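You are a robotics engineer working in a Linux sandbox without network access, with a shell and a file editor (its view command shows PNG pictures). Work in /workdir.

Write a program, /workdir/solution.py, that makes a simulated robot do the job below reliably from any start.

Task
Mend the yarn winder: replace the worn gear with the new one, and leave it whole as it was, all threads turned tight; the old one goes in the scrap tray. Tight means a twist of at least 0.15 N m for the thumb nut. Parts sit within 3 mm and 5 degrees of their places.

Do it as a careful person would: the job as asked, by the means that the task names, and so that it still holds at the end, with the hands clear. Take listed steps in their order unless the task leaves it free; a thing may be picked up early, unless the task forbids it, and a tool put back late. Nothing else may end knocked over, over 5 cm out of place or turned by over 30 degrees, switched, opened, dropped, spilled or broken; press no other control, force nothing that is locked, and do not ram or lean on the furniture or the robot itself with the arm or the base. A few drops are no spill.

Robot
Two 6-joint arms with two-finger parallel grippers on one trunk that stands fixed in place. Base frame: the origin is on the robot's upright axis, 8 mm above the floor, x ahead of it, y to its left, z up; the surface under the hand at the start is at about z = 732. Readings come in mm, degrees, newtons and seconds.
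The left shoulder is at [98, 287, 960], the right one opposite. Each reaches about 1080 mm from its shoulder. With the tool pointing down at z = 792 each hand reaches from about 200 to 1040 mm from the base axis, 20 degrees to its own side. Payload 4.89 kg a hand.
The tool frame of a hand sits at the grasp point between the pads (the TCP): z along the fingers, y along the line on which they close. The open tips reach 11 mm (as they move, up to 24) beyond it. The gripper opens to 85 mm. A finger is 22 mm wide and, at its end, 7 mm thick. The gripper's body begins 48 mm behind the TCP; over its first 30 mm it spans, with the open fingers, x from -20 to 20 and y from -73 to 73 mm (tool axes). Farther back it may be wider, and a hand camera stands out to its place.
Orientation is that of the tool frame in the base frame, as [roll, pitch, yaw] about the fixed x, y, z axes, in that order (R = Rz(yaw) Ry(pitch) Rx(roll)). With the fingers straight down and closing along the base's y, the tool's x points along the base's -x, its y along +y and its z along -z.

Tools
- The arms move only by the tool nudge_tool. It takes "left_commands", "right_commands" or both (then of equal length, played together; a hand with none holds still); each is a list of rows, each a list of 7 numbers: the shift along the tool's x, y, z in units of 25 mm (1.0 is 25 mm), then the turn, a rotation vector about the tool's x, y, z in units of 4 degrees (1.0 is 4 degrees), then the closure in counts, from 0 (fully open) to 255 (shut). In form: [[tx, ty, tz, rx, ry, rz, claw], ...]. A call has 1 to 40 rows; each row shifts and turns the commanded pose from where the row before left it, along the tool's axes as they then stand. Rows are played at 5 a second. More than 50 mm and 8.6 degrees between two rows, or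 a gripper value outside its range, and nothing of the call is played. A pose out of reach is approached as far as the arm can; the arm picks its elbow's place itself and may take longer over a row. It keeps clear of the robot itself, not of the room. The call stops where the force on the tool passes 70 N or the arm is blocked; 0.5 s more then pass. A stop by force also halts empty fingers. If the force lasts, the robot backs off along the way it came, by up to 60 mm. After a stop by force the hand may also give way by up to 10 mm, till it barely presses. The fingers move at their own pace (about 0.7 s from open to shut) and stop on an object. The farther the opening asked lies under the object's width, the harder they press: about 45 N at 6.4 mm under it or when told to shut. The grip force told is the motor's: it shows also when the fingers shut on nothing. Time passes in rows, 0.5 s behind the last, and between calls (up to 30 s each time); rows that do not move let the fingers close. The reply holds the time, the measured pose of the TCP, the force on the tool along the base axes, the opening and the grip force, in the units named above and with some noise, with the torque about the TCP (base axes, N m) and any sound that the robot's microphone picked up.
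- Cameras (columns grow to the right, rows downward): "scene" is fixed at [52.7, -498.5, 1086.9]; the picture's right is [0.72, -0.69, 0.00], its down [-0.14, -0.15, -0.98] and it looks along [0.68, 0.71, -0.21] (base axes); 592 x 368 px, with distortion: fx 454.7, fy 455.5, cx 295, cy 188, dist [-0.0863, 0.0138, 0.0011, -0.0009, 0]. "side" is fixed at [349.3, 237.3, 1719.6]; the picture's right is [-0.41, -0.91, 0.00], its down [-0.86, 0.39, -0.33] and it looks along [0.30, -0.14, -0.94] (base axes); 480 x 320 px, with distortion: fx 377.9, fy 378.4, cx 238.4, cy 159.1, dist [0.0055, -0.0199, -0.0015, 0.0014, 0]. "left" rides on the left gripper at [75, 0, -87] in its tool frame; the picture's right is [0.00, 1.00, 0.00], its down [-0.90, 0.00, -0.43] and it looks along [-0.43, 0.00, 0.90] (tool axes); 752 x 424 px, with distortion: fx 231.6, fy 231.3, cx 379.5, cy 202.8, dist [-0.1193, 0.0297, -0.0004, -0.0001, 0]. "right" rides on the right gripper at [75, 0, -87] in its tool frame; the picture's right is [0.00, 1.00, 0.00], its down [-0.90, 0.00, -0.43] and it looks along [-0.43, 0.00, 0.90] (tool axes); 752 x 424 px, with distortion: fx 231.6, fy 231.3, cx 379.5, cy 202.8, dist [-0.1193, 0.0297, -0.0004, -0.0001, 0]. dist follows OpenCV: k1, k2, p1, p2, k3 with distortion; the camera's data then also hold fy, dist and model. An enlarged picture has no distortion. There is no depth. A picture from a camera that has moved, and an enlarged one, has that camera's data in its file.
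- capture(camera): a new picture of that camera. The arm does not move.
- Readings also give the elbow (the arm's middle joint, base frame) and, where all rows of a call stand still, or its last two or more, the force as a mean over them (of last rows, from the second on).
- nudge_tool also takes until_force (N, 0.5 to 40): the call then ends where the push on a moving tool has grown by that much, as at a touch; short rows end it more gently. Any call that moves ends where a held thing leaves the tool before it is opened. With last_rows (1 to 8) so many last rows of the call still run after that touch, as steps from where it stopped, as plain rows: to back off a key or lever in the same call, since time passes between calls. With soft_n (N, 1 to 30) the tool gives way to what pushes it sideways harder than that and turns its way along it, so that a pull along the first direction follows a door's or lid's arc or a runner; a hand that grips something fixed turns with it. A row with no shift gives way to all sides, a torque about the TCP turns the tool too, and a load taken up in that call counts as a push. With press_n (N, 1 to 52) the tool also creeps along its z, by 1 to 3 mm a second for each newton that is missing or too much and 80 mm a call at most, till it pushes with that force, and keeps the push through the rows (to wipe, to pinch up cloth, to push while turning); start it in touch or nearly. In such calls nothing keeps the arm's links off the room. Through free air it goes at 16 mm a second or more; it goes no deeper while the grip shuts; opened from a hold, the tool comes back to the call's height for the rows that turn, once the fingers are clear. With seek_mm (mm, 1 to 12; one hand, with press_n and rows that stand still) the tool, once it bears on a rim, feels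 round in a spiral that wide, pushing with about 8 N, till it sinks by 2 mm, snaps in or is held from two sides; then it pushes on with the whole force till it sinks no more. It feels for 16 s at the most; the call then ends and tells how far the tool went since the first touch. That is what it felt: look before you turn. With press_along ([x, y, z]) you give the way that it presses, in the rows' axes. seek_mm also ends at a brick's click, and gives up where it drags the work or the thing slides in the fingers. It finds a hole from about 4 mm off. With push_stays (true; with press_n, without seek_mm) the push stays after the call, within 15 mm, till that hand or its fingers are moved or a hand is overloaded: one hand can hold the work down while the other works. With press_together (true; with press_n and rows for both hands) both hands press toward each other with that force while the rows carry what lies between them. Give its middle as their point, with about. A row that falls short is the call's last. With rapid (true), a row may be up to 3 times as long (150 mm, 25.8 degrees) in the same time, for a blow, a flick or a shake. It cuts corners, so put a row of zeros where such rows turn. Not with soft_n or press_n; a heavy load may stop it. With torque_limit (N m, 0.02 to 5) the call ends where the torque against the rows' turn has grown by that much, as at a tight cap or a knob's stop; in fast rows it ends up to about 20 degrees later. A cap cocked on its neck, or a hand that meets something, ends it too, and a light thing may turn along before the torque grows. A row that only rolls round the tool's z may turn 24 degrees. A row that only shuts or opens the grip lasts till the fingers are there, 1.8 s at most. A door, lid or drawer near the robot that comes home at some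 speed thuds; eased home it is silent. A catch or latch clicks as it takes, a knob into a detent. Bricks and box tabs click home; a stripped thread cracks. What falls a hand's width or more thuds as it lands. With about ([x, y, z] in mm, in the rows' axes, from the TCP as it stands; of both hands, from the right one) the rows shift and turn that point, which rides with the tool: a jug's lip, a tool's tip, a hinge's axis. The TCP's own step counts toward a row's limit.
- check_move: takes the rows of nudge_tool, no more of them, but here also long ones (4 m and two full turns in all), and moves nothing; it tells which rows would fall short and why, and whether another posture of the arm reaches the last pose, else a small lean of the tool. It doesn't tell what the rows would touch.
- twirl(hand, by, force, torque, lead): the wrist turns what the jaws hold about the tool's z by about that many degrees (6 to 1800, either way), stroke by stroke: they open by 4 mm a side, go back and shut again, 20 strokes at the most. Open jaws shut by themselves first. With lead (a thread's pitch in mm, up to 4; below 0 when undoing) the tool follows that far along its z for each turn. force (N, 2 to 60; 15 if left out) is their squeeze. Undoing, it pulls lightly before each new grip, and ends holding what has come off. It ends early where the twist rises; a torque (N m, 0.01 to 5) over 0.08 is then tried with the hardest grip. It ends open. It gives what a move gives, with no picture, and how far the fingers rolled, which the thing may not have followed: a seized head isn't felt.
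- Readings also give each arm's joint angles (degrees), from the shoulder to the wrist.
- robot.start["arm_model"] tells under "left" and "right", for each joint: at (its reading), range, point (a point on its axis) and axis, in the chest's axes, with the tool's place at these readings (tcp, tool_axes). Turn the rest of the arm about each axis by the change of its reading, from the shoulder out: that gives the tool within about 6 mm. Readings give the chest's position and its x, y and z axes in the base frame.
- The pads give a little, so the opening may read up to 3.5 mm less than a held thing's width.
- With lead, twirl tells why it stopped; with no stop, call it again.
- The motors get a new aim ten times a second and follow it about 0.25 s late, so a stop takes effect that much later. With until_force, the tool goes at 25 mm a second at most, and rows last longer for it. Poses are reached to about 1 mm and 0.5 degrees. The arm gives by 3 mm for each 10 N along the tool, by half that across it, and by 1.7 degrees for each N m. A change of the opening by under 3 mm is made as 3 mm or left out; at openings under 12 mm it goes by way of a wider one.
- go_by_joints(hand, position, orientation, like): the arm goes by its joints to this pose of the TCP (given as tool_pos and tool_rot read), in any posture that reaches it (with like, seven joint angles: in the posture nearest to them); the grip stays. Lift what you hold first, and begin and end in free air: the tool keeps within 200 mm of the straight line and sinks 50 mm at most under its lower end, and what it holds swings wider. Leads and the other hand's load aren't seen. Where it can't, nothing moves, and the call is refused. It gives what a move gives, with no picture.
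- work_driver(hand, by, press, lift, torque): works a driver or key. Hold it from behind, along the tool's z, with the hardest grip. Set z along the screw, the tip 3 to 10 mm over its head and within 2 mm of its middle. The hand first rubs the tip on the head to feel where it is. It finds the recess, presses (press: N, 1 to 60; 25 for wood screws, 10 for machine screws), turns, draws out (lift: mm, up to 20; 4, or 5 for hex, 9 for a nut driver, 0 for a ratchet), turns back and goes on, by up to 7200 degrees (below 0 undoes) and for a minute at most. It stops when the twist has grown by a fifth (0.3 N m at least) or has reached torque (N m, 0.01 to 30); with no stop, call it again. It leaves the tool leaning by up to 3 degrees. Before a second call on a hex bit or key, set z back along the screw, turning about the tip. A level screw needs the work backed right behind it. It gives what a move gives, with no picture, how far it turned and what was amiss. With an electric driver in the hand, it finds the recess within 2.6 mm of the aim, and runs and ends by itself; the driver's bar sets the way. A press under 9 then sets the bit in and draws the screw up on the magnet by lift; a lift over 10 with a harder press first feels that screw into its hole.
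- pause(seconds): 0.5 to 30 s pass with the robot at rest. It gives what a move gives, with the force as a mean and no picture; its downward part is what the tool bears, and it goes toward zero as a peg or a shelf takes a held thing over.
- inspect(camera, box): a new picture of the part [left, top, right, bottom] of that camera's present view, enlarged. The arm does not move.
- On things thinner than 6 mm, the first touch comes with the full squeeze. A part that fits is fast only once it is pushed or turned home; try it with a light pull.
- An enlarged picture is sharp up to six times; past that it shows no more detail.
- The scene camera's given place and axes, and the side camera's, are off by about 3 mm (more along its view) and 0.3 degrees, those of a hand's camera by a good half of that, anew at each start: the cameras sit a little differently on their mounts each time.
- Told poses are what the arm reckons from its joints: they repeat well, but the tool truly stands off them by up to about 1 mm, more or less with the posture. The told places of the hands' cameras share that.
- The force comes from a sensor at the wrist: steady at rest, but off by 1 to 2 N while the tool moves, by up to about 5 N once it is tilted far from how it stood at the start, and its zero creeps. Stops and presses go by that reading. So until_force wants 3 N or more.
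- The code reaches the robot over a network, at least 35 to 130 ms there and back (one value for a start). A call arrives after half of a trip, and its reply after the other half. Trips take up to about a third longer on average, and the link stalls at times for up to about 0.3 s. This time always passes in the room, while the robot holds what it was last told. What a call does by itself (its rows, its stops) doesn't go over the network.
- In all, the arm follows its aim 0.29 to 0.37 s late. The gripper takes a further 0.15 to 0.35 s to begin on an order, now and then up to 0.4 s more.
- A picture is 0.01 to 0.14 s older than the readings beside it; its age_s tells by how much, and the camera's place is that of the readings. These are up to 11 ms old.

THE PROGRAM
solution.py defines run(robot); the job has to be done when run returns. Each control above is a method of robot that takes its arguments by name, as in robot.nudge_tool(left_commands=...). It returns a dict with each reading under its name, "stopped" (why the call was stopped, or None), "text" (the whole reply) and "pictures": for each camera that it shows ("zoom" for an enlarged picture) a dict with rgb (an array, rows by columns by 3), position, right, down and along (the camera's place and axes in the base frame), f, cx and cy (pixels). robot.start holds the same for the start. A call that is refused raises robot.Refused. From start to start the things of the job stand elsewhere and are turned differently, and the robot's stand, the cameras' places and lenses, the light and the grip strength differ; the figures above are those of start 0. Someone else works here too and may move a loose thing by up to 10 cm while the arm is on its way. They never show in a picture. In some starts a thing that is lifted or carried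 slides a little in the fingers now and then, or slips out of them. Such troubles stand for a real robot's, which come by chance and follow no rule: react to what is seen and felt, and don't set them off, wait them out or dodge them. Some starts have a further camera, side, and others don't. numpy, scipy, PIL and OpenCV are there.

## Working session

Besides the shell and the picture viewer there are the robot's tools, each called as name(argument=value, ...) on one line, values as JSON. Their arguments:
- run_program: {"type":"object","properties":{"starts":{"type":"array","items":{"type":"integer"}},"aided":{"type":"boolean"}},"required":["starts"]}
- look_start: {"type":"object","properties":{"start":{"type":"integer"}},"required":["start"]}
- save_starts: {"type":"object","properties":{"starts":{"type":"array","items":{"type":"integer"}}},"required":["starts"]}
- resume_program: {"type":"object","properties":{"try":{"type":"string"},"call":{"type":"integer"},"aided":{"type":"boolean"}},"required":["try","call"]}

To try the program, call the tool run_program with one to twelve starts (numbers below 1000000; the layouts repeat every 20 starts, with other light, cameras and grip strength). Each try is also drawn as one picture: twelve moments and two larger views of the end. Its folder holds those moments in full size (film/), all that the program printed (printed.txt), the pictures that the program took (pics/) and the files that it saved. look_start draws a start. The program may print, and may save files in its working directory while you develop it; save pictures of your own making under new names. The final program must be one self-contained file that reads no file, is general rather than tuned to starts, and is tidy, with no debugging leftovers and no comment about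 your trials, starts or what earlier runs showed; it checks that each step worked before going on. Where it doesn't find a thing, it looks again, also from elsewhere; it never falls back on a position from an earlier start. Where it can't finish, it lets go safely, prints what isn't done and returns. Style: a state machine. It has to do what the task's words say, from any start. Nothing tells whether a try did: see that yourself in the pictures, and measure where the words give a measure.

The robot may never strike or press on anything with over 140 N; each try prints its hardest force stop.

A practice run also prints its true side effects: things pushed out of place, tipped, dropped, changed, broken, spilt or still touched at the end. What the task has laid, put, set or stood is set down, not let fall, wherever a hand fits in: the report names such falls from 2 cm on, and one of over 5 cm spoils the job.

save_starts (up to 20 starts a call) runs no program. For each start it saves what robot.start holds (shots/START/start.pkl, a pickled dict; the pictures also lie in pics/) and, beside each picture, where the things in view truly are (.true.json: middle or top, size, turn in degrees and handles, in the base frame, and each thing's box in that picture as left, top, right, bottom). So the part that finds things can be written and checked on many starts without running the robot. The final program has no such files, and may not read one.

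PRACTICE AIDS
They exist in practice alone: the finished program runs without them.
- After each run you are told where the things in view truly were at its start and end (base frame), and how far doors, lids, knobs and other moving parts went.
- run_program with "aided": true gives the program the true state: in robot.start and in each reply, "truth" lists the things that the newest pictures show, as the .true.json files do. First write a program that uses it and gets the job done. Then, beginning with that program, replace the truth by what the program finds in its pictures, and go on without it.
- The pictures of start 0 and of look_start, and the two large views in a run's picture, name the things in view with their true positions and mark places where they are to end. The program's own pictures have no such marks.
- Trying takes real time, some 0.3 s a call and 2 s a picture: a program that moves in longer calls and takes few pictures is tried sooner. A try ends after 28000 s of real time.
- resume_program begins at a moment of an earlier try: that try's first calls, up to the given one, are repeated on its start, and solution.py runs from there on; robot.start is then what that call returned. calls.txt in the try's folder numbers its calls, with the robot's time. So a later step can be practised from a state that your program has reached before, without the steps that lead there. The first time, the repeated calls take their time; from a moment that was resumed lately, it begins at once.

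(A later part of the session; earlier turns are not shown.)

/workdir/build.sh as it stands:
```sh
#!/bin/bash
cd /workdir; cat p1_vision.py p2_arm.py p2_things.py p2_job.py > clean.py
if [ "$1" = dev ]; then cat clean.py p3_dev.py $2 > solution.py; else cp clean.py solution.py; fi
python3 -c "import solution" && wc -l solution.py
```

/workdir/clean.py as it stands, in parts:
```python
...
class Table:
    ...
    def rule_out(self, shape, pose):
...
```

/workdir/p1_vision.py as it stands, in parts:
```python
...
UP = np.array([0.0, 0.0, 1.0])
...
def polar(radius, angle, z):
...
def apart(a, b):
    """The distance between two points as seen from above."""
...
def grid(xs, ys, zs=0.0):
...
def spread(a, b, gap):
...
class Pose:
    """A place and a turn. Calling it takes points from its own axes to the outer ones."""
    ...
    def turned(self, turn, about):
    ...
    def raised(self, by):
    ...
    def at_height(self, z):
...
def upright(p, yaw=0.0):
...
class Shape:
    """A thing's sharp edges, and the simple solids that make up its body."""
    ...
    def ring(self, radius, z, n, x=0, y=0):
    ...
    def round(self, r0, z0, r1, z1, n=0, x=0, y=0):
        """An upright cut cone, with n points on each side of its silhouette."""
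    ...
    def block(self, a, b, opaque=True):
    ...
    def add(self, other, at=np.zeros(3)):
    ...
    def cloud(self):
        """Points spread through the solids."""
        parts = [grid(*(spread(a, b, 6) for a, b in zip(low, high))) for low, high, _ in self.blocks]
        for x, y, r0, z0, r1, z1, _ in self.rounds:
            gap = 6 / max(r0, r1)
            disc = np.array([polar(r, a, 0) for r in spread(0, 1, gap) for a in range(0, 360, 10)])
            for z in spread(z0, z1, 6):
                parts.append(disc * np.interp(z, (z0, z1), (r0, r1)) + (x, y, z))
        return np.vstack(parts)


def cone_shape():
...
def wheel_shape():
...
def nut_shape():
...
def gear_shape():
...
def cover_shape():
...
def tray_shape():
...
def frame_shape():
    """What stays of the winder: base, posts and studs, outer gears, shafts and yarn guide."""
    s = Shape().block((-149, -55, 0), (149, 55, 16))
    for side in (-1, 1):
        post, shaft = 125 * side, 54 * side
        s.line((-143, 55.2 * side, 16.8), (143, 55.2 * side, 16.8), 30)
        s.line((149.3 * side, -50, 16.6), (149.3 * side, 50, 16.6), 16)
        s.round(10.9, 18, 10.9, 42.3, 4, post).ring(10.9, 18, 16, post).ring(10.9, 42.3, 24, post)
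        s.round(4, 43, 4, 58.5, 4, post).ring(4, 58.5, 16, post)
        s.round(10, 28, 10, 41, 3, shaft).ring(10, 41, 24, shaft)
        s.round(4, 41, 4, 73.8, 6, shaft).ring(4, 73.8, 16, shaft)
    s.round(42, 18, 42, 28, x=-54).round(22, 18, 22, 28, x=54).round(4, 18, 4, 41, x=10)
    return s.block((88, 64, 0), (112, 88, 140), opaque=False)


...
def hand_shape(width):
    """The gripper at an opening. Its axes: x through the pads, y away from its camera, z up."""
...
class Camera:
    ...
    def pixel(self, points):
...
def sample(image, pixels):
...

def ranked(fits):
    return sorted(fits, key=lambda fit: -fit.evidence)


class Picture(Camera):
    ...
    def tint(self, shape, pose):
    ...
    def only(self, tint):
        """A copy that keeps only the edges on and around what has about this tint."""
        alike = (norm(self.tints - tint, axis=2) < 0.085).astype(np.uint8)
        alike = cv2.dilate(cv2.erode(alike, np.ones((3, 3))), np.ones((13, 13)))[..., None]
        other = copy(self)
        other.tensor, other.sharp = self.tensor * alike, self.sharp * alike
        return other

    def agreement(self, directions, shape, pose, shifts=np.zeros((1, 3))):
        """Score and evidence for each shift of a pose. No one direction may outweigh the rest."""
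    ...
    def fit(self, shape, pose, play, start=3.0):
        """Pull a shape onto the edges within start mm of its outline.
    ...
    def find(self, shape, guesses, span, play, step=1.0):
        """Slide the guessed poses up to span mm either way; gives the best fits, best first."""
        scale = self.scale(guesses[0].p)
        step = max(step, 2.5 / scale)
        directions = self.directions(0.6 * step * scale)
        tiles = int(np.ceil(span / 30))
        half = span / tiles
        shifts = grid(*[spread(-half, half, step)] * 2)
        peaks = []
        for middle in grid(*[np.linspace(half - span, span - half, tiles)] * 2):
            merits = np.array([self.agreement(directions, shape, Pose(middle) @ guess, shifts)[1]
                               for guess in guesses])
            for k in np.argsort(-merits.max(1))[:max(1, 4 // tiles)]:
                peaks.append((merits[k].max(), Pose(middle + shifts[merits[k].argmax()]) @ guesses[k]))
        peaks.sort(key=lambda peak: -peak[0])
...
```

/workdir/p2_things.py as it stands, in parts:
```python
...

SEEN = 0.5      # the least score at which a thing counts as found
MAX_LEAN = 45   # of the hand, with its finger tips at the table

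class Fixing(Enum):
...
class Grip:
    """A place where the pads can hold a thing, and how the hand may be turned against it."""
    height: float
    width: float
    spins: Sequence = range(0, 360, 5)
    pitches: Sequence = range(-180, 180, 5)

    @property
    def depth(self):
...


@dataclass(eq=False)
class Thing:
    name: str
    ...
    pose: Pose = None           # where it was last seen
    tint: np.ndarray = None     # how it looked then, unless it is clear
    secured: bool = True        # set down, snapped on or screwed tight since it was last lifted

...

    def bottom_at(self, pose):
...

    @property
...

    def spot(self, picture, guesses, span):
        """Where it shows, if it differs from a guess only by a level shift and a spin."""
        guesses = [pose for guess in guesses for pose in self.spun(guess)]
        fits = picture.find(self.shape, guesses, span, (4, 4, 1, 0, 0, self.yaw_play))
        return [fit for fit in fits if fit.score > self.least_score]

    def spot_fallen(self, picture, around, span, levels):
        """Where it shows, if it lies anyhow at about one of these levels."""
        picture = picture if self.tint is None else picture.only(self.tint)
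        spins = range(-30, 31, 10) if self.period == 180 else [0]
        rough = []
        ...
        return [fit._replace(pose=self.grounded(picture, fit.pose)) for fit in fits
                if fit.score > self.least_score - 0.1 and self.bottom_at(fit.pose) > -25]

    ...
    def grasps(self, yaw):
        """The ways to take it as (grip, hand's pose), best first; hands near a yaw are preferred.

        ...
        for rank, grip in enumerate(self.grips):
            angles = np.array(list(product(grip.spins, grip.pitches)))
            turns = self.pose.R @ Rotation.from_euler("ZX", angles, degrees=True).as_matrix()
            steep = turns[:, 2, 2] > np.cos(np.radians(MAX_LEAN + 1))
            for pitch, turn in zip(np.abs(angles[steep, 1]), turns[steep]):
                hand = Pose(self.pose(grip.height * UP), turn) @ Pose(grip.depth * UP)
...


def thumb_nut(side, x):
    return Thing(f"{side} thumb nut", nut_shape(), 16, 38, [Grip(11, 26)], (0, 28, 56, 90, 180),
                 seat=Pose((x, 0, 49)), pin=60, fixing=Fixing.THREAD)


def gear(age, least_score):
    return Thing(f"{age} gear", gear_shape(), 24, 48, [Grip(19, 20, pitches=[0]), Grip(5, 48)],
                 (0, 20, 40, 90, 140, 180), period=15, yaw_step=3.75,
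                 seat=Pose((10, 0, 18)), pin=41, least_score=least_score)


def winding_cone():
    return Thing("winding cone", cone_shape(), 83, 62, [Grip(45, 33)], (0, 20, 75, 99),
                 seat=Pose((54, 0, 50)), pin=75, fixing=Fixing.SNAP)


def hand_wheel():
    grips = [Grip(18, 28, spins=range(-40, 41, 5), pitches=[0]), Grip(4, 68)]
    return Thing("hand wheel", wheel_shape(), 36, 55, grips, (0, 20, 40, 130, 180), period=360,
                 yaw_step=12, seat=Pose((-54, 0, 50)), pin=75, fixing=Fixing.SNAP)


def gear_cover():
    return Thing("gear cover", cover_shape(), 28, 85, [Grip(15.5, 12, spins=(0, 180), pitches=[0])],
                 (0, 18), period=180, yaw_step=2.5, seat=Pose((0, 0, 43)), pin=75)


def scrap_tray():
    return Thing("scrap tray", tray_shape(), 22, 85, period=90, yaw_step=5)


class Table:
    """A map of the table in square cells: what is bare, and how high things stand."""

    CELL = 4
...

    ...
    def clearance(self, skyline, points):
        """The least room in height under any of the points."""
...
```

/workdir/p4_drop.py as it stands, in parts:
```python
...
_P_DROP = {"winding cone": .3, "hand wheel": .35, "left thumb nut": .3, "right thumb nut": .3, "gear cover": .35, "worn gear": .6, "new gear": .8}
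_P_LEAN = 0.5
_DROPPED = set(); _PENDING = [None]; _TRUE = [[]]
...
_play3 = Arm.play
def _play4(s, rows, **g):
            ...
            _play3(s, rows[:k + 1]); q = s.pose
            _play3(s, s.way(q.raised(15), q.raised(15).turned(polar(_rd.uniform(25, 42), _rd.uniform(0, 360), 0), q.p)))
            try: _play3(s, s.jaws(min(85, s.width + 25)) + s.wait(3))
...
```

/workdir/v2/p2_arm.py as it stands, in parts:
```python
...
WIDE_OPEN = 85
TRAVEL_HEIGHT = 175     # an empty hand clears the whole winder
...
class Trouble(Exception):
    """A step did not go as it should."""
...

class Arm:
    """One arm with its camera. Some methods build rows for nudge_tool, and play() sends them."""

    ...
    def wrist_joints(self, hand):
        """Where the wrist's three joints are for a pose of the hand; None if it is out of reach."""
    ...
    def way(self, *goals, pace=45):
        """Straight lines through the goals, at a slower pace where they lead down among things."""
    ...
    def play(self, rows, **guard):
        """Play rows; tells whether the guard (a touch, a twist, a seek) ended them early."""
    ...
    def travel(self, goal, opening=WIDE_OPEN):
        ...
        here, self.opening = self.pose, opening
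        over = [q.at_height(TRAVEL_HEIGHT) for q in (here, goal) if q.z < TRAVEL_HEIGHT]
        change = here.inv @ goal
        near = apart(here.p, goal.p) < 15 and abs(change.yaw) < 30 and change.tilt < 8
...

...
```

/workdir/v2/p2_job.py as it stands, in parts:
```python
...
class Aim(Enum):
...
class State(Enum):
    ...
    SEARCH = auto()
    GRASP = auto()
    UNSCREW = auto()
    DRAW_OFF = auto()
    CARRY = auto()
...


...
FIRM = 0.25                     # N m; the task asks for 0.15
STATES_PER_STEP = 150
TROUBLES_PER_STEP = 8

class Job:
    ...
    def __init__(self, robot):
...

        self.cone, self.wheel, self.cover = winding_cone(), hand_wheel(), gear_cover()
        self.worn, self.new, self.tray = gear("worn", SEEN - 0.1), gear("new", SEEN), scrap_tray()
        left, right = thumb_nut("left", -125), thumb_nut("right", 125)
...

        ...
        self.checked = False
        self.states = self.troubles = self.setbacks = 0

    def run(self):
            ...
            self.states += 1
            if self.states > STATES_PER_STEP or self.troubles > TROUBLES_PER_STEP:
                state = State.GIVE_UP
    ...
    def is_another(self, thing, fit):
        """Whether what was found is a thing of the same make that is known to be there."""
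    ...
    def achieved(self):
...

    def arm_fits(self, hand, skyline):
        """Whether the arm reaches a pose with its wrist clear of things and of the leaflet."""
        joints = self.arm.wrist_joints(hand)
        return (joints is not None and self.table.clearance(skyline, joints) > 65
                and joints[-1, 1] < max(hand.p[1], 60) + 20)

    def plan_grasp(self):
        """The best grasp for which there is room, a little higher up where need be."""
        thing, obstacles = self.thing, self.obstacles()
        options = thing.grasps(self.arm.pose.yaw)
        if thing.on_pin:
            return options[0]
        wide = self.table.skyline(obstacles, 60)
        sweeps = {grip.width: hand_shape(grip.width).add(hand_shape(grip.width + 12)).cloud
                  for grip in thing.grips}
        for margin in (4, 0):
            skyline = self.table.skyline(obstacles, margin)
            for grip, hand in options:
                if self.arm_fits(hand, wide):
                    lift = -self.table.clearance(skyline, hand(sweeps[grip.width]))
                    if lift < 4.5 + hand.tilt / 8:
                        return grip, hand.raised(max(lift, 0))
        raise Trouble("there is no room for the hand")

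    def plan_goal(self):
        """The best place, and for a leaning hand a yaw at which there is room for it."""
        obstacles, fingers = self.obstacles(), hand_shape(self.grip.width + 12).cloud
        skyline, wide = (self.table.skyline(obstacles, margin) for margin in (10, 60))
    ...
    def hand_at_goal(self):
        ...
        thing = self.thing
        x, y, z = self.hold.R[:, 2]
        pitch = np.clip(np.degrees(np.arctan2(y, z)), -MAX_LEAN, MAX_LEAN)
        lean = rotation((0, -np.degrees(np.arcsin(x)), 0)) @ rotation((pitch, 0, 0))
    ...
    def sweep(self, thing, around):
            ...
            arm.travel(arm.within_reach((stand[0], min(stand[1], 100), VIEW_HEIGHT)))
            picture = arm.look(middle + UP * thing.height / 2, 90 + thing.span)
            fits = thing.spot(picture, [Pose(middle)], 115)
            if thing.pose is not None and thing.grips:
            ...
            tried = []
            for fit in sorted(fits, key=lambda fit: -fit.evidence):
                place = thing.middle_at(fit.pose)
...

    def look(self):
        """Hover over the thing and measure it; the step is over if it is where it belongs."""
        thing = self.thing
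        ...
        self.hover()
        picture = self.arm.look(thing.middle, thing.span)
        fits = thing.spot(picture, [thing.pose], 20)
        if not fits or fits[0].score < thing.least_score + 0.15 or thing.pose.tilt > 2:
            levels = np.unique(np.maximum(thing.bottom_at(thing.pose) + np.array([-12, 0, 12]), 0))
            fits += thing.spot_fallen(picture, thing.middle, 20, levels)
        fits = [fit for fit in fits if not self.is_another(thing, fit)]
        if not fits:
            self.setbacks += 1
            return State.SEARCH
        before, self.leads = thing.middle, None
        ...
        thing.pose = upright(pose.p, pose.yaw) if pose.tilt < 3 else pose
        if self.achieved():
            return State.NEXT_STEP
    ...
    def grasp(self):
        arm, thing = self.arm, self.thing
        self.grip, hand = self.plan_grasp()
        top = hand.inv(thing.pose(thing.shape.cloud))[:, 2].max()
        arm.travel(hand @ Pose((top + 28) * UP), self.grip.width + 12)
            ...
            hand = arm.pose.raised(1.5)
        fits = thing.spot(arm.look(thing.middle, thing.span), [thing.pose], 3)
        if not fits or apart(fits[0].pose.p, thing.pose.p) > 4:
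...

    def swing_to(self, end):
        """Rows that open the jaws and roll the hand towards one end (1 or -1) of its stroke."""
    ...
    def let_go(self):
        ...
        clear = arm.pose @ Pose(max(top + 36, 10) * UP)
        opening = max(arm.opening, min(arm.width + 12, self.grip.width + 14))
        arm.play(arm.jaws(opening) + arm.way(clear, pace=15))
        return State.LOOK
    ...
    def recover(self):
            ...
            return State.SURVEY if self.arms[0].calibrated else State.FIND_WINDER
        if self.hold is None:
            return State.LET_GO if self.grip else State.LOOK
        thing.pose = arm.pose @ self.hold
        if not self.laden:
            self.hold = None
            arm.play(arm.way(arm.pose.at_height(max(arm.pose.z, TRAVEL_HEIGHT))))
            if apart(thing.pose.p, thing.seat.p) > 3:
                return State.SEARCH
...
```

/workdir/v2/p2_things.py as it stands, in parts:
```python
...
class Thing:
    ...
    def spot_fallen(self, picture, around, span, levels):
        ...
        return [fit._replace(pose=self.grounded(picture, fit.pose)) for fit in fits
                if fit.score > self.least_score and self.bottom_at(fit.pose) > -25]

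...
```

View /workdir/pics/v.png

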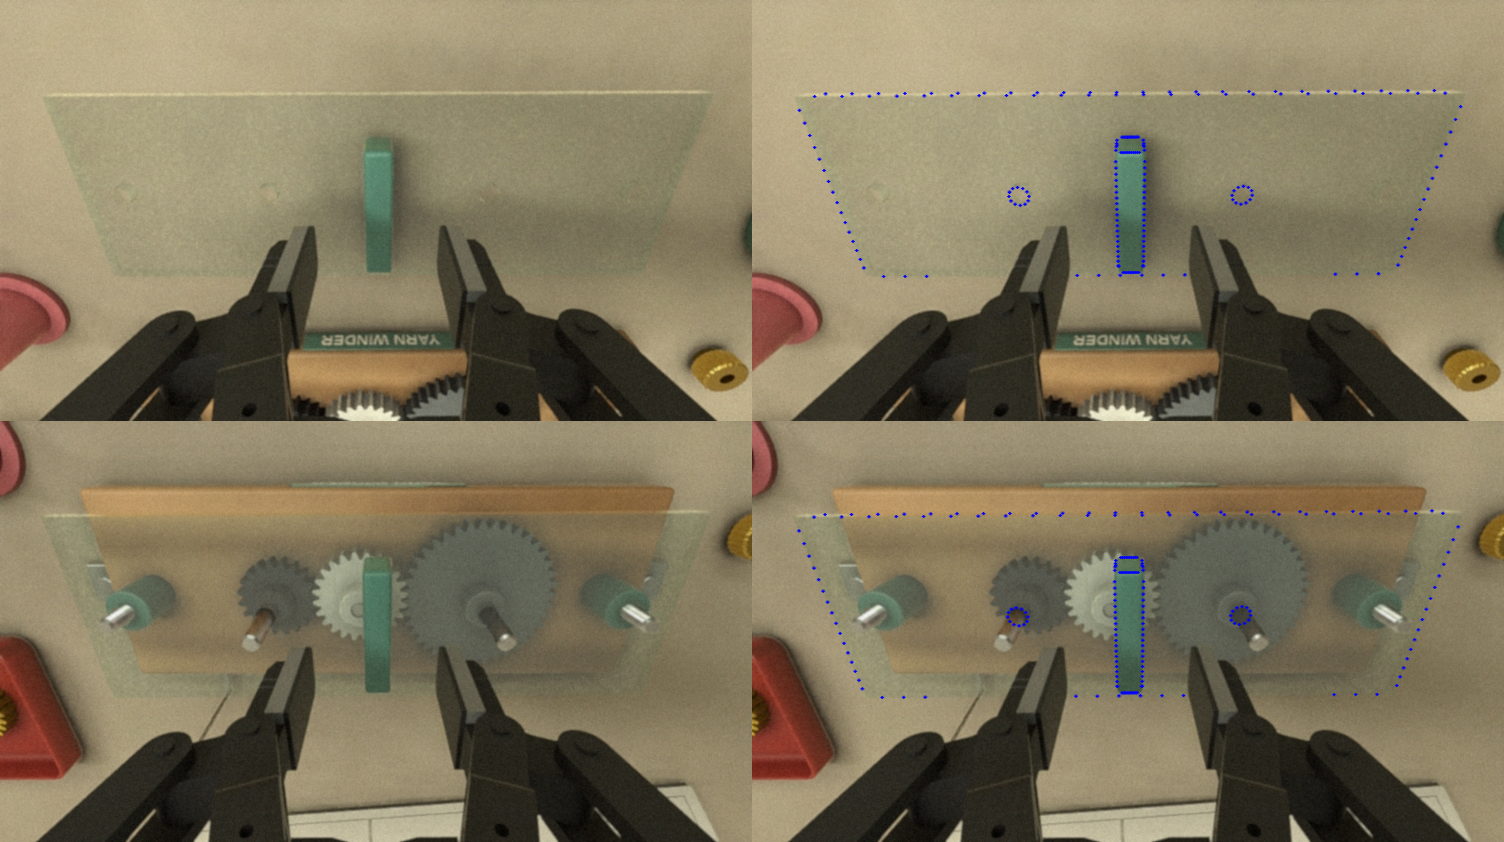

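```bash
cd /workdir && python3 - <<'E'
def sub(f,*pairs):
    s=open(f).read()
    for a,b in pairs:
        assert s.count(a)==1,(f,a,s.count(a))
        s=s.replace(a,b)
    open(f,'w').write(s)
open('ed.py','w').write('''def sub(f,*pairs):
    s=open(f).read()
    for a,b in pairs:
        assert s.count(a)==1,(f,a,s.count(a))
        s=s.replace(a,b)
    open(f,'w').write(s)
def cut(f,a,b,new):
    s=open(f).read(); assert s.count(a)==1,(a,s.count(a)); i=s.index(a); j=s.index(b,i+1) if b else len(s)
    open(f,'w').write(s[:i]+new+s[j:])
''')
from ed import *
sub('p1_vision.py',
('''what has about this tint."""
''','''what has about this tint."""
        if tint is None:
            return self
'''),
('''        s.round(4, 41, 4, 73.8, 6, shaft).ring(4, 73.8, 16, shaft)
''','''        s.round(4, 41, 4, 73.8, 6, shaft).ring(4, 73.8, 16, shaft)
        s.block((149 * side, -10, 0), (170 * side, 10, 4))
'''))
cut('p1_vision.py','''        peaks = []
''',None,'''        middles = grid(*[np.linspace(half - span, span - half, tiles)] * 2)
        blank = ~sample(directions, self.pixel(guesses[0].p + middles[:, None] + 2 * shifts)).any((1, 2))
        peaks = []
        for middle in middles[:1] if blank.all() else middles[~blank]:
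            poses = [Pose(middle) @ guess for guess in guesses]
            merits = np.array([self.agreement(directions, shape, q, shifts)[1] for q in poses])
            for k in np.argsort(-merits.max(1))[:max(1, 4 // tiles)]:
                peaks.append((merits[k].max(), Pose(shifts[merits[k].argmax()]) @ poses[k]))
        peaks.sort(key=lambda peak: -peak[0])
        return ranked(self.fit(shape, pose, play, start=2 + step) for _, pose in peaks[:6])
''')
sub('p2_arm.py',
('''        over = [q.at_height(TRAVEL_HEIGHT) for q in (here, goal) if q.z < TRAVEL_HEIGHT]
''','''        over = [overhead(q) for q in (here, goal) if q.z < TRAVEL_HEIGHT]
'''),
('''class Arm:
''','''def overhead(hand):
    return upright(hand.p, hand.yaw).at_height(max(hand.z, TRAVEL_HEIGHT))


class Arm:
'''))
sub('p2_things.py',
('''SEEN = 0.5      # the least score at which a thing counts as found
''','''SEEN = 0.45     # the least score at which a thing with clear edges counts as found
'''),
('''    pitches: Sequence = range(-180, 180, 5)
''','''    pitches: Sequence = range(-180, 180, 5)
    rolls: Sequence = (0,)
'''),
('''@dataclass(eq=False)
''','''def by_ends(height):
    return Grip(height / 2, height, pitches=[180], rolls=(-90, 90))


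@dataclass(eq=False)
'''),
('''    tint: np.ndarray = None     # how it looked then, unless it is clear
''','''    tint: np.ndarray = None     # its colour, once seen, unless it is clear
'''),
('''    def spot(self, picture, guesses, span):
''','''    def spot(self, picture, guesses, span, slack=0.0):
'''),
('''        return [fit for fit in fits if fit.score > self.least_score]
''','''        return [fit for fit in fits if fit.score > self.least_score - slack]
'''),
('''        picture = picture if self.tint is None else picture.only(self.tint)
''',''),
('''if fit.score > self.least_score - 0.1 and''','''if fit.score > self.least_score and'''),
('''list(product(grip.spins, grip.pitches))''','''list(product(grip.spins, grip.rolls, grip.pitches))'''),
('''"ZX"''','''"ZYX"'''),
('''angles[steep, 1]''','''angles[steep, 2]'''),
)
cut('p2_things.py','def thumb_nut','class Table','''def thumb_nut(side, x):
    return Thing(f"{side} thumb nut", nut_shape(), 16, 38, [Grip(11, 26), by_ends(16)],
                 (0, 22, 42, 65, 90, 145, 180), seat=Pose((x, 0, 49)), pin=60,
                 fixing=Fixing.THREAD, least_score=0.4)


def gear(age, least_score):
    grips = [Grip(19, 20, pitches=[0]), Grip(5, 48), by_ends(24)]
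    return Thing(f"{age} gear", gear_shape(), 24, 48, grips, (0, 20, 50, 90, 133, 180), period=15,
                 yaw_step=3.75, seat=Pose((10, 0, 18)), pin=41, least_score=least_score)


def winding_cone():
    return Thing("winding cone", cone_shape(), 83, 62, [Grip(45, 33)], (0, 20, 75, 99),
                 seat=Pose((54, 0, 50)), pin=75, fixing=Fixing.SNAP)


def hand_wheel():
    grips = [Grip(18, 28, spins=range(-40, 41, 5), pitches=[0]), Grip(4, 68)]
    return Thing("hand wheel", wheel_shape(), 36, 55, grips, (0, 20, 50, 126, 180), period=360,
                 yaw_step=12, seat=Pose((-54, 0, 50)), pin=75, fixing=Fixing.SNAP)


def gear_cover():
    grips = [Grip(15.5, 12, spins=(0, 180), pitches=[0])]
    return Thing("gear cover", cover_shape(), 28, 85, grips, (0, 18), period=180, yaw_step=2.5,
                 seat=Pose((0, 0, 43)), pin=75, least_score=0.33)


def scrap_tray():
    return Thing("scrap tray", tray_shape(), 22, 85, period=90, yaw_step=5, least_score=0.55)


''')
sub('p2_job.py',
('gear("worn", SEEN - 0.1)','gear("worn", 0.33)'),
('''            picture = arm.look(middle + UP * thing.height / 2, 90 + thing.span)
''','''            picture = arm.look(middle + UP * thing.height / 2, 90 + thing.span).only(thing.tint)
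'''),
('''sorted(fits, key=lambda fit: -fit.evidence):''','''ranked(fits):'''),
('''thing.span), [thing.pose], 3)''','''thing.span), [thing.pose], 3, slack=0.1)'''),
('''            arm.play(arm.way(arm.pose.at_height(max(arm.pose.z, TRAVEL_HEIGHT))))
''','''            arm.play(arm.way(overhead(arm.pose)))
'''),
('''        if self.hold is None:
            return State.LET_GO if self.grip else State.LOOK
''','''        if self.hold is None:
            return State.LET_GO if self.grip and arm.opening < self.grip.width + 13 else State.LOOK
'''),
('''        opening = max(arm.opening, min(arm.width + 12, self.grip.width + 14))
''','''        opening = min(max(arm.width + 4, self.grip.width + 13), WIDE_OPEN)
'''),
)
cut('p2_job.py','''        picture = self.arm.look(thing.middle, thing.span)
        fits = thing.spot(picture, [thing.pose], 20)''','''        if self.achieved():''','''        picture = self.arm.look(thing.middle, thing.span)
        pose = self.measure(picture)
        if pose is None:
            self.setbacks += 1
            return State.SEARCH
        if thing.secured and self.leads is None and thing is not self.cover:
            thing.tint = picture.tint(thing.shape, pose)
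        before, thing.pose, self.leads = thing.middle, pose, None
''')
sub('p2_job.py',('''    def look(self):
''','''    def measure(self, picture):
        """The thing's pose in a near picture. Where there is doubt, it may have fallen over."""
        thing, tinted = self.thing, picture.only(self.thing.tint)
        fits = []
        if thing.pose.tilt < 2:
            fits = thing.spot(tinted if self.leads else picture, [thing.pose], 20)
        if not fits or fits[0].score < thing.least_score + 0.25:
            levels = np.unique(np.maximum(thing.bottom_at(thing.pose) + np.array([-12, 0, 12]), 0))
            fallen = thing.spot_fallen(tinted, thing.middle, 20, levels)
            if not fits or (fallen and fallen[0].evidence > 1.1 * fits[0].evidence):
                fits = fallen
        if not fits or self.is_another(thing, fits[0]):
            return None
        pose = fits[0].pose
        return upright(pose.p, pose.yaw) if pose.tilt < 3 else pose

    def look(self):
'''))
cut('p2_job.py','''    def arm_fits(''','''    def plan_goal(''','''    def arm_fits(self, hand, skyline):
        """Whether the arm gets to a pose and back, with its wrist clear of things and leaflet."""
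        joints, backed_off = (self.arm.wrist_joints(hand @ Pose(z * UP)) for z in (0, 45))
        return (joints is not None and backed_off is not None
                and self.table.clearance(skyline, joints) > 65
                and joints[-1, 1] < max(hand.p[1], 60) + 20)

    def plan_grasp(self):
        """The best grasp for which there is room, a little higher up where need be."""
        thing, obstacles = self.thing, self.obstacles()
        options = thing.grasps(self.arm.pose.yaw)
        if thing.on_pin:
            return options[0]
        wide, swept = self.table.skyline(obstacles, 60), {}
        for grip in thing.grips:
            opened = hand_shape(grip.width + 12)
            swept[grip.width] = hand_shape(grip.width).add(opened).add(opened, 45 * UP).cloud
        for margin in (4, 0):
            skyline = self.table.skyline(obstacles, margin)
            for grip, hand in options:
                if self.arm_fits(hand, wide):
                    lift = -self.table.clearance(skyline, hand(swept[grip.width]))
                    if lift < 4.5 + hand.tilt / 8:
                        return grip, hand.raised(max(lift, 0))
        return None

''')
sub('p2_job.py',('''        self.grip, hand = self.plan_grasp()
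''','''        grasp = self.plan_grasp()
        if grasp is None:
            return State.MAKE_ROOM
        self.grip, hand = grasp
'''),
('''    def swing_to(self''','''    def make_room(self):
        """Where a part that lies aside is in the hand's way, first put that one elsewhere."""
        thing = self.thing
        near = [other for other in self.things if other is not thing and other.grips
                and not other.on_pin and apart(other.middle, thing.middle) < 90]
        if not near:
            raise Trouble("there is no room for the hand")
        other = min(near, key=lambda other: apart(other.middle, thing.middle))
        other.secured = False
        self.steps.insert(0, (other, Aim.SCRAP if other is self.worn else Aim.ASIDE))
        return State.LOOK

    def swing_to(self'''),
('''    GRASP = auto()
''','''    GRASP = auto()
    MAKE_ROOM = auto()
'''))
E
grep -n "SEEN" p2_job.py; ./build.sh dev p4_drop.py
```

```text
61:        self.worn, self.new, self.tray = gear("worn", 0.33), gear("new", SEEN), scrap_tray()
230:            if fit.score > SEEN:
273:            if fit.score > SEEN - 0.1:
577:                if fit.score < SEEN - 0.1 or norm(fit.pose.p - thing.seat.p) > 2.5:
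1587 solution.py
```

```bash
cd /workdir && cat runs/01[3567]_*/log.txt | grep "find pts80 " | awk '{print $5, $(NF-2), $NF}' | sort -k2,2n | awk '{c[$1]++; if(c[$1]<=3) print}' ; cat runs/01[3567]_*/log.txt | grep "find pts80 " | awk '{print $NF}' | sort -n | tail -2; python3 - <<'E'
from ed import *
sub('p2_job.py',
('''self.grip and arm.opening < self.grip.width + 13 else''','''self.grip else'''),
('''        opening = min(max(arm.width + 4, self.grip.width + 13), WIDE_OPEN)
''','''        opening, self.grip = self.grip.width + 12, None
'''),
('''        x, y, z = self.hold.R[:, 2]
''','''        x, y, z = UP if any(self.grip.rolls) else self.hold.R[:, 2]
'''),
('''STATES_PER_STEP = 150
''','''MOST_STATES = 700
'''),
('self.states > STATES_PER_STEP','self.states > MOST_STATES'),
('''        self.states = self.troubles = self.setbacks = 0
        if len''','''        self.troubles = self.setbacks = 0
        if len'''),
)
cut('p2_job.py','    def make_room','    def swing_to','''    def make_room(self):
        """Where a part that lies aside is in the hand's way, first put that one elsewhere."""
        middle = self.thing.middle
        near = [other for other in self.things if other is not self.thing and other.grips
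                and other.secured and not other.on_pin and apart(other.middle, middle) < 90]
        if not near:
            raise Trouble("there is no room for the hand")
        other = min(near, key=lambda other: apart(other.middle, middle))
        other.secured = False
        self.table.rule_out(Shape().round(90, 0, 90, 1), Pose(middle))
        self.steps.insert(0, (other, Aim.SCRAP if other is self.worn else Aim.ASIDE))
        return State.LOOK

''')
sub('p1_vision.py',('''            gap = 6 / max(r0, r1)
            disc = np.array([polar(r, a, 0) for r in spread(0, 1, gap) for a in range(0, 360, 10)])
''','''            gap = 4 / max(r0, r1)
            disc = np.array([polar(r, a, 0) for r in spread(0, 1, gap)
                             for a in spread(0, 360, 45 * gap / (r + 0.1))])
'''))
sub('p4_drop.py',('_P_LEAN = 0.5','_P_LEAN = 0.35'),("            _play3(s, s.way(q.raised(15), q.raised(15).turned(polar(_rd.uniform(25, 42), _rd.uniform(0, 360), 0), q.p)))","            try: _play3(s, s.way(q.raised(15), q.raised(15).turned(polar(_rd.uniform(20, 35), _rd.uniform(0, 360), 0), q.p)))\n            except Trouble: pass"),("> 9:","> 16:"))
E
./build.sh dev p4_drop.py
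```

```text
span25 0.94 0.00
span25 0.94 0.00
span25 0.95 0.00
span110 0.96 0.00
span110 0.97 0.00
span110 0.97 0.00
span115 0.97 0.00
span115 0.97 0.65
span115 0.97 0.70
0.87
0.88
1590 solution.py
```

run_program(starts=[100,101,102,103,104,106,107,109], aided=true)

```text
start 100: the program ran to its end; ended at 1249 s after 510 calls; force stops 0; side effects: winder old gear was dropped, not set down; picture: runs/018_start100/film.png
truly, at the start (base frame, mm): large gear middle [641.0, 163.0, 775.0], turned -89.0 degrees; small gear middle [643.0, 55.0, 775.0], turned -89.0 degrees; new gear middle [679.0, 336.0, 757.0], turned 23.0 degrees; gear cover middle [642.0, 109.0, 802.0], turned -89.0 degrees; thumb nut middle [639.0, 234.0, 802.0], turned -89.0 degrees; thumb nut middle [645.0, -16.0, 802.0], turned -89.0 degrees; hand wheel middle [641.0, 163.0, 813.0], turned -89.0 degrees; winding cone middle [643.0, 55.0, 836.0], turned -89.0 degrees; worn gear middle [642.0, 99.0, 775.0], turned -89.0 degrees; scrap tray top [739.0, -169.0, 749.0], turned -89.0 degrees; scrap tray middle [739.0, -169.0, 756.0], turned -89.0 degrees
truly, at the end (base frame, mm): large gear middle [641.0, 163.0, 775.0], turned -89.0 degrees; small gear middle [643.0, 55.0, 775.0], turned -89.0 degrees; new gear middle [643.0, 99.0, 775.0], turned 31.0 degrees; gear cover middle [642.0, 109.0, 802.0], turned -89.0 degrees; thumb nut middle [639.0, 234.0, 802.0], turned 138.0 degrees; thumb nut middle [645.0, -16.0, 802.0], turned 58.0 degrees; hand wheel middle [641.0, 163.0, 813.0], turned -89.0 degrees; winding cone middle [643.0, 55.0, 836.0], turned -48.0 degrees; worn gear middle [737.0, -169.0, 761.0], turned -50.0 degrees; scrap tray top [739.0, -169.0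, 749.0], turned -89.0 degrees
right thumb nut, carry: drop
gear cover, carry: drop
worn gear, carry: drop
new gear, carry: drop
gear cover, carry: drop
left thumb nut, carry: stopped in row 4 (left hand): the held thing left the tool; the commanded pose is now the measured one
right thumb nut, carry: drop
winding cone, carry: drop
The winder is mended, and the worn gear is in the scrap tray.
t 1249.1 calls 503

start 101: the program ran to its end; ended at 1172 s after 445 calls; force stops 0; side effects: none; picture: runs/018_start101/film.png
truly, at the start (base frame, mm): large gear middle [602.0, 13.0, 774.0], turned -94.0 degrees; small gear middle [595.0, -95.0, 774.0], turned -94.0 degrees; new gear middle [784.0, 192.0, 756.0], turned -72.0 degrees; gear cover middle [598.0, -41.0, 801.0], turned -94.0 degrees; thumb nut middle [606.0, 83.0, 801.0], turned -94.0 degrees; thumb nut middle [590.0, -166.0, 801.0], turned -94.0 degrees; hand wheel middle [602.0, 13.0, 812.0], turned -94.0 degrees; winding cone middle [595.0, -95.0, 836.0], turned -94.0 degrees; worn gear middle [598.0, -51.0, 774.0], turned -94.0 degrees; scrap tray top [670.0, -326.0, 748.0], turned -94.0 degrees; scrap tray middle [670.0, -326.0, 755.0], turned -94.0 degrees; leaflet middle [877.0, -98.0, 877.0], turned -97.0 degrees
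truly, at the end (base frame, mm): large gear middle [602.0, 13.0, 774.0], turned -94.0 degrees; small gear middle [595.0, -95.0, 774.0], turned -94.0 degrees; new gear middle [598.0, -51.0, 774.0], turned -123.0 degrees; gear cover middle [598.0, -42.0, 801.0], turned -94.0 degrees; thumb nut middle [606.0, 83.0, 801.0], turned -157.0 degrees; thumb nut middle [590.0, -166.0, 801.0], turned 173.0 degrees; hand wheel middle [602.0, 13.0, 812.0], turned -94.0 degrees; winding cone middle [595.0, -95.0, 836.0], turned -94.0 degrees; worn gear middle [669.0, -326.0, 760.0], turned -94.0 degrees; scrap tray top [670.0, -326.0, 748.0], turned -94.0 degrees; scrap tray middle [670.0, -326.0, 755.0], turned -94.0 degrees
hand wheel, carry: drop
new gear, carry: drop
left thumb nut, carry: drop
right thumb nut, carry: drop
The winder is mended, and the worn gear is in the scrap tray.
t 1172.0 calls 439

start 102: the program ran to its end; ended at 1564 s after 526 calls; force stops 0; side effects: none; picture: runs/018_start102/film.png
truly, at the start (base frame, mm): large gear middle [636.0, 111.0, 764.0], turned -82.0 degrees; small gear middle [651.0, 4.0, 764.0], turned -82.0 degrees; new gear middle [675.0, 370.0, 746.0], turned -42.0 degrees; gear cover middle [643.0, 58.0, 791.0], turned -82.0 degrees; thumb nut middle [626.0, 182.0, 791.0], turned -82.0 degrees; thumb nut middle [660.0, -66.0, 791.0], turned -82.0 degrees; hand wheel middle [636.0, 111.0, 802.0], turned -82.0 degrees; winding cone middle [651.0, 4.0, 826.0], turned -82.0 degrees; worn gear middle [645.0, 48.0, 764.0], turned -82.0 degrees; scrap tray top [771.0, -207.0, 738.0], turned -82.0 degrees; scrap tray middle [771.0, -207.0, 745.0], turned -82.0 degrees
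truly, at the end (base frame, mm): large gear middle [636.0, 111.0, 764.0], turned -82.0 degrees; small gear middle [651.0, 4.0, 764.0], turned -82.0 degrees; new gear middle [645.0, 48.0, 764.0], turned -37.0 degrees; gear cover middle [643.0, 58.0, 791.0], turned -82.0 degrees; thumb nut middle [626.0, 182.0, 791.0], turned 17.0 degrees; thumb nut middle [542.0, -75.0, 747.0], turned -131.0 degrees; hand wheel middle [636.0, 111.0, 802.0], turned -82.0 degrees; winding cone middle [615.0, -173.0, 776.0], turned -83.0 degrees; worn gear middle [770.0, -207.0, 750.0], turned -83.0 degrees; scrap tray top [771.0, -207.0, 738.0], turned -82.0 degrees
new gear, carry: drop
left thumb nut, carry: drop
right thumb nut, carry: drop
right thumb nut, grasp: the fingers touched something on the way down
right thumb nut, grasp: the fingers touched something on the way down
right thumb nut, grasp: the fingers touched something on the way down
right thumb nut, grasp: the fingers touched something on the way down
right thumb nut, grasp: the fingers touched something on the way down
right thumb nut, grasp: the fingers touched something on the way down
right thumb nut, grasp: the fingers touched something on the way down
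right thumb nut, grasp: the fingers touched something on the way down
right thumb nut, grasp: the fingers touched something on the way down
Not done: fit the right thumb nut; fit the winding cone
t 1563.9 calls 521

start 103: the program ran to its end; ended at 1193 s after 476 calls; force stops 0; side effects: winder old gear was dropped, not set down; picture: runs/018_start103/film.png
truly, at the start (base frame, mm): large gear middle [664.0, 142.0, 779.0], turned -89.0 degrees; small gear middle [666.0, 34.0, 779.0], turned -89.0 degrees; new gear middle [759.0, 375.0, 761.0], turned -156.0 degrees; gear cover middle [665.0, 88.0, 806.0], turned -89.0 degrees; thumb nut middle [663.0, 213.0, 806.0], turned -89.0 degrees; thumb nut middle [668.0, -37.0, 806.0], turned -89.0 degrees; hand wheel middle [664.0, 142.0, 817.0], turned -89.0 degrees; winding cone middle [666.0, 34.0, 840.0], turned -89.0 degrees; worn gear middle [666.0, 78.0, 779.0], turned -89.0 degrees; scrap tray top [760.0, -190.0, 753.0], turned -89.0 degrees; scrap tray middle [760.0, -190.0, 760.0], turned -89.0 degrees
truly, at the end (base frame, mm): large gear middle [664.0, 142.0, 779.0], turned -89.0 degrees; small gear middle [666.0, 34.0, 779.0], turned -89.0 degrees; new gear middle [665.0, 78.0, 779.0], turned -163.0 degrees; gear cover middle [665.0, 89.0, 806.0], turned -89.0 degrees; thumb nut middle [663.0, 213.0, 806.0], turned 158.0 degrees; thumb nut middle [668.0, -37.0, 806.0], turned -117.0 degrees; hand wheel middle [664.0, 142.0, 817.0], turned -89.0 degrees; winding cone middle [666.0, 34.0, 840.0], turned -93.0 degrees; worn gear middle [763.0, -190.0, 765.0], turned -89.0 degrees; scrap tray top [762.0, -190.0, 753.0], turned -90.0 degrees
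right thumb nut, carry: drop
worn gear, carry: drop
new gear, carry: drop
gear cover, carry: drop
right thumb nut, carry: drop
The winder is mended, and the worn gear is in the scrap tray.
t 1192.6 calls 471

start 104: the program ran to its end; ended at 612 s after 227 calls; force stops 0; side effects: winder old gear was dropped, not set down; picture: runs/018_start104/film.png
truly, at the start (base frame, mm): large gear middle [778.0, 57.0, 770.0], turned -103.0 degrees; small gear middle [753.0, -48.0, 770.0], turned -103.0 degrees; new gear middle [802.0, 258.0, 752.0], turned 56.0 degrees; gear cover middle [766.0, 5.0, 797.0], turned -103.0 degrees; thumb nut middle [794.0, 126.0, 797.0], turned -103.0 degrees; thumb nut middle [737.0, -117.0, 797.0], turned -103.0 degrees; hand wheel middle [778.0, 57.0, 808.0], turned -103.0 degrees; winding cone middle [753.0, -48.0, 832.0], turned -103.0 degrees; worn gear middle [764.0, -5.0, 770.0], turned -103.0 degrees; scrap tray top [789.0, -288.0, 744.0], turned -103.0 degrees; scrap tray middle [789.0, -288.0, 751.0], turned -103.0 degrees
truly, at the end (base frame, mm): large gear middle [779.0, 57.0, 770.0], turned -103.0 degrees; small gear middle [754.0, -48.0, 770.0], turned -106.0 degrees; new gear middle [802.0, 258.0, 752.0], turned 56.0 degrees; gear cover middle [620.0, 38.0, 754.0], turned -103.0 degrees; thumb nut middle [767.0, 327.0, 748.0], turned 17.0 degrees; thumb nut middle [587.0, -169.0, 748.0], turned 10.0 degrees; hand wheel middle [701.0, 251.0, 758.0], turned -103.0 degrees; winding cone middle [655.0, -200.0, 782.0], turned -102.0 degrees; worn gear middle [775.0, -97.0, 770.0], turned -107.0 degrees; scrap tray top [789.0, -288.0, 744.0], turned -103.0 degrees
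winding cone, carry: drop
right thumb nut, carry: drop
gear cover, carry: drop
worn gear, carry: drop
worn gear, make_room: there is no room for the hand
worn gear, make_room: there is no room for the hand
worn gear, make_room: there is no room for the hand
worn gear, make_room: there is no room for the hand
worn gear, make_room: there is no room for the hand
worn gear, make_room: there is no room for the hand
worn gear, make_room: there is no room for the hand
worn gear, make_room: there is no room for the hand
Not done: put the worn gear in the scrap tray; fit the new gear; fit the gear cover; fit the left thumb nut; fit the hand wheel; fit the right thumb nut; fit the winding cone
t 612.0 calls 223

start 106: the program ran to its end; ended at 1141 s after 327 calls; force stops 0; side effects: none; picture: runs/018_start106/film.png
truly, at the start (base frame, mm): large gear middle [684.0, 92.0, 763.0], turned -88.0 degrees; small gear middle [688.0, -16.0, 763.0], turned -88.0 degrees; new gear middle [617.0, 324.0, 745.0], turned 104.0 degrees; gear cover middle [686.0, 38.0, 790.0], turned -88.0 degrees; thumb nut middle [682.0, 163.0, 790.0], turned -88.0 degrees; thumb nut middle [691.0, -87.0, 790.0], turned -88.0 degrees; hand wheel middle [684.0, 92.0, 801.0], turned -88.0 degrees; winding cone middle [688.0, -16.0, 825.0], turned -88.0 degrees; worn gear middle [687.0, 28.0, 763.0], turned -88.0 degrees; scrap tray top [786.0, -239.0, 737.0], turned -88.0 degrees; scrap tray middle [786.0, -239.0, 744.0], turned -88.0 degrees
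truly, at the end (base frame, mm): large gear middle [684.0, 92.0, 763.0], turned -88.0 degrees; small gear middle [688.0, -16.0, 763.0], turned -88.0 degrees; new gear middle [617.0, 326.0, 745.0], turned 103.0 degrees; gear cover middle [494.0, 62.0, 747.0], turned -89.0 degrees; thumb nut middle [541.0, 348.0, 741.0], turned 28.0 degrees; thumb nut middle [560.0, -178.0, 741.0], turned 30.0 degrees; hand wheel middle [543.0, 257.0, 751.0], turned -88.0 degrees; winding cone middle [635.0, -189.0, 775.0], turned -88.0 degrees; worn gear middle [373.0, 16.0, 748.0], turned -119.0 degrees; scrap tray top [786.0, -239.0, 737.0], turned -88.0 degrees
left thumb nut, carry: drop
worn gear, carry: drop
worn gear, grasp: it is no longer between the fingers
worn gear, grasp: it is no longer between the fingers
worn gear, grasp: it is no longer between the fingers
worn gear, grasp: the fingers shut to 0 mm
worn gear, grasp: the fingers shut to 0 mm
worn gear, grasp: it is no longer between the fingers
worn gear, grasp: it is no longer between the fingers
worn gear, grasp: the fingers shut to 0 mm
Not done: put the worn gear in the scrap tray; fit the new gear; fit the gear cover; fit the left thumb nut; fit the hand wheel; fit the right thumb nut; fit the winding cone
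t 1140.7 calls 323

start 107: the program ran to its end; ended at 1118 s after 310 calls; force stops 0; side effects: winder old gear was dropped, not set down; picture: runs/018_start107/film.png
truly, at the start (base frame, mm): large gear middle [750.0, 113.0, 775.0], turned -77.0 degrees; small gear middle [774.0, 8.0, 775.0], turned -77.0 degrees; new gear middle [655.0, 255.0, 757.0], turned -6.0 degrees; gear cover middle [762.0, 60.0, 802.0], turned -77.0 degrees; thumb nut middle [734.0, 182.0, 802.0], turned -77.0 degrees; thumb nut middle [790.0, -62.0, 802.0], turned -77.0 degrees; hand wheel middle [750.0, 113.0, 813.0], turned -77.0 degrees; winding cone middle [774.0, 8.0, 837.0], turned -77.0 degrees; worn gear middle [764.0, 51.0, 775.0], turned -77.0 degrees; scrap tray top [913.0, -193.0, 749.0], turned -77.0 degrees
truly, at the end (base frame, mm): large gear middle [750.0, 113.0, 775.0], turned -77.0 degrees; small gear middle [774.0, 8.0, 775.0], turned -77.0 degrees; new gear middle [655.0, 255.0, 757.0], turned -6.0 degrees; gear cover middle [615.0, 26.0, 759.0], turned -77.0 degrees; thumb nut middle [667.0, 347.0, 753.0], turned 163.0 degrees; thumb nut middle [680.0, -174.0, 753.0], turned 179.0 degrees; hand wheel middle [551.0, 243.0, 763.0], turned -82.0 degrees; winding cone middle [754.0, -172.0, 787.0], turned -77.0 degrees; worn gear middle [962.0, -431.0, 757.0], turned -134.0 degrees; scrap tray top [913.0, -193.0, 749.0], turned -77.0 degrees
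right thumb nut, carry: drop
hand wheel, carry: drop
worn gear, carry: drop
worn gear, grasp: the fingers shut to 0 mm
worn gear, make_room: there is no room for the hand
worn gear, grasp: it is no longer between the fingers
worn gear, grasp: it is no longer between the fingers
worn gear, grasp: it is no longer between the fingers
worn gear, grasp: it is no longer between the fingers
worn gear, grasp: it is no longer between the fingers
worn gear, grasp: it is no longer between the fingers
Not done: put the worn gear in the scrap tray; fit the new gear; fit the gear cover; fit the left thumb nut; fit the hand wheel; fit the right thumb nut; fit the winding cone
t 1118.0 calls 304

start 109: the program ran to its end; ended at 623 s after 215 calls; force stops 0; side effects: none; picture: runs/018_start109/film.png
truly, at the start (base frame, mm): large gear middle [789.0, 117.0, 772.0], turned -101.0 degrees; small gear middle [767.0, 11.0, 772.0], turned -101.0 degrees; new gear middle [621.0, 76.0, 754.0], turned 94.0 degrees; gear cover middle [778.0, 64.0, 799.0], turned -101.0 degrees; thumb nut middle [803.0, 186.0, 799.0], turned -101.0 degrees; thumb nut middle [753.0, -59.0, 799.0], turned -101.0 degrees; hand wheel middle [789.0, 117.0, 810.0], turned -101.0 degrees; winding cone middle [767.0, 11.0, 833.0], turned -101.0 degrees; worn gear middle [776.0, 54.0, 772.0], turned -101.0 degrees; scrap tray top [811.0, -229.0, 746.0], turned -101.0 degrees; scrap tray middle [811.0, -229.0, 753.0], turned -101.0 degrees
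truly, at the end (base frame, mm): large gear middle [789.0, 117.0, 772.0], turned -101.0 degrees; small gear middle [767.0, 11.0, 772.0], turned -101.0 degrees; new gear middle [686.0, 58.0, 757.0], turned 77.0 degrees; gear cover middle [670.0, 285.0, 756.0], turned -102.0 degrees; thumb nut middle [778.0, 279.0, 750.0], turned 140.0 degrees; thumb nut middle [678.0, -130.0, 750.0], turned 140.0 degrees; hand wheel middle [529.0, 115.0, 760.0], turned -61.0 degrees; winding cone middle [636.0, -30.0, 783.0], turned -101.0 degrees; worn gear middle [809.0, -228.0, 758.0], turned -102.0 degrees; scrap tray top [811.0, -229.0, 746.0], turned -101.0 degrees
hand wheel, carry: drop
new gear, carry: drop
gear cover, make_room: there is no room for the hand
gear cover, make_room: there is no room for the hand
gear cover, make_room: there is no room for the hand
gear cover, make_room: there is no room for the hand
gear cover, make_room: there is no room for the hand
gear cover, make_room: there is no room for the hand
gear cover, make_room: there is no room for the hand
gear cover, make_room: there is no room for the hand
Not done: take off the gear cover; fit the new gear; fit the gear cover; fit the left thumb nut; fit the hand wheel; fit the right thumb nut; fit the winding cone
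t 623.2 calls 213
```

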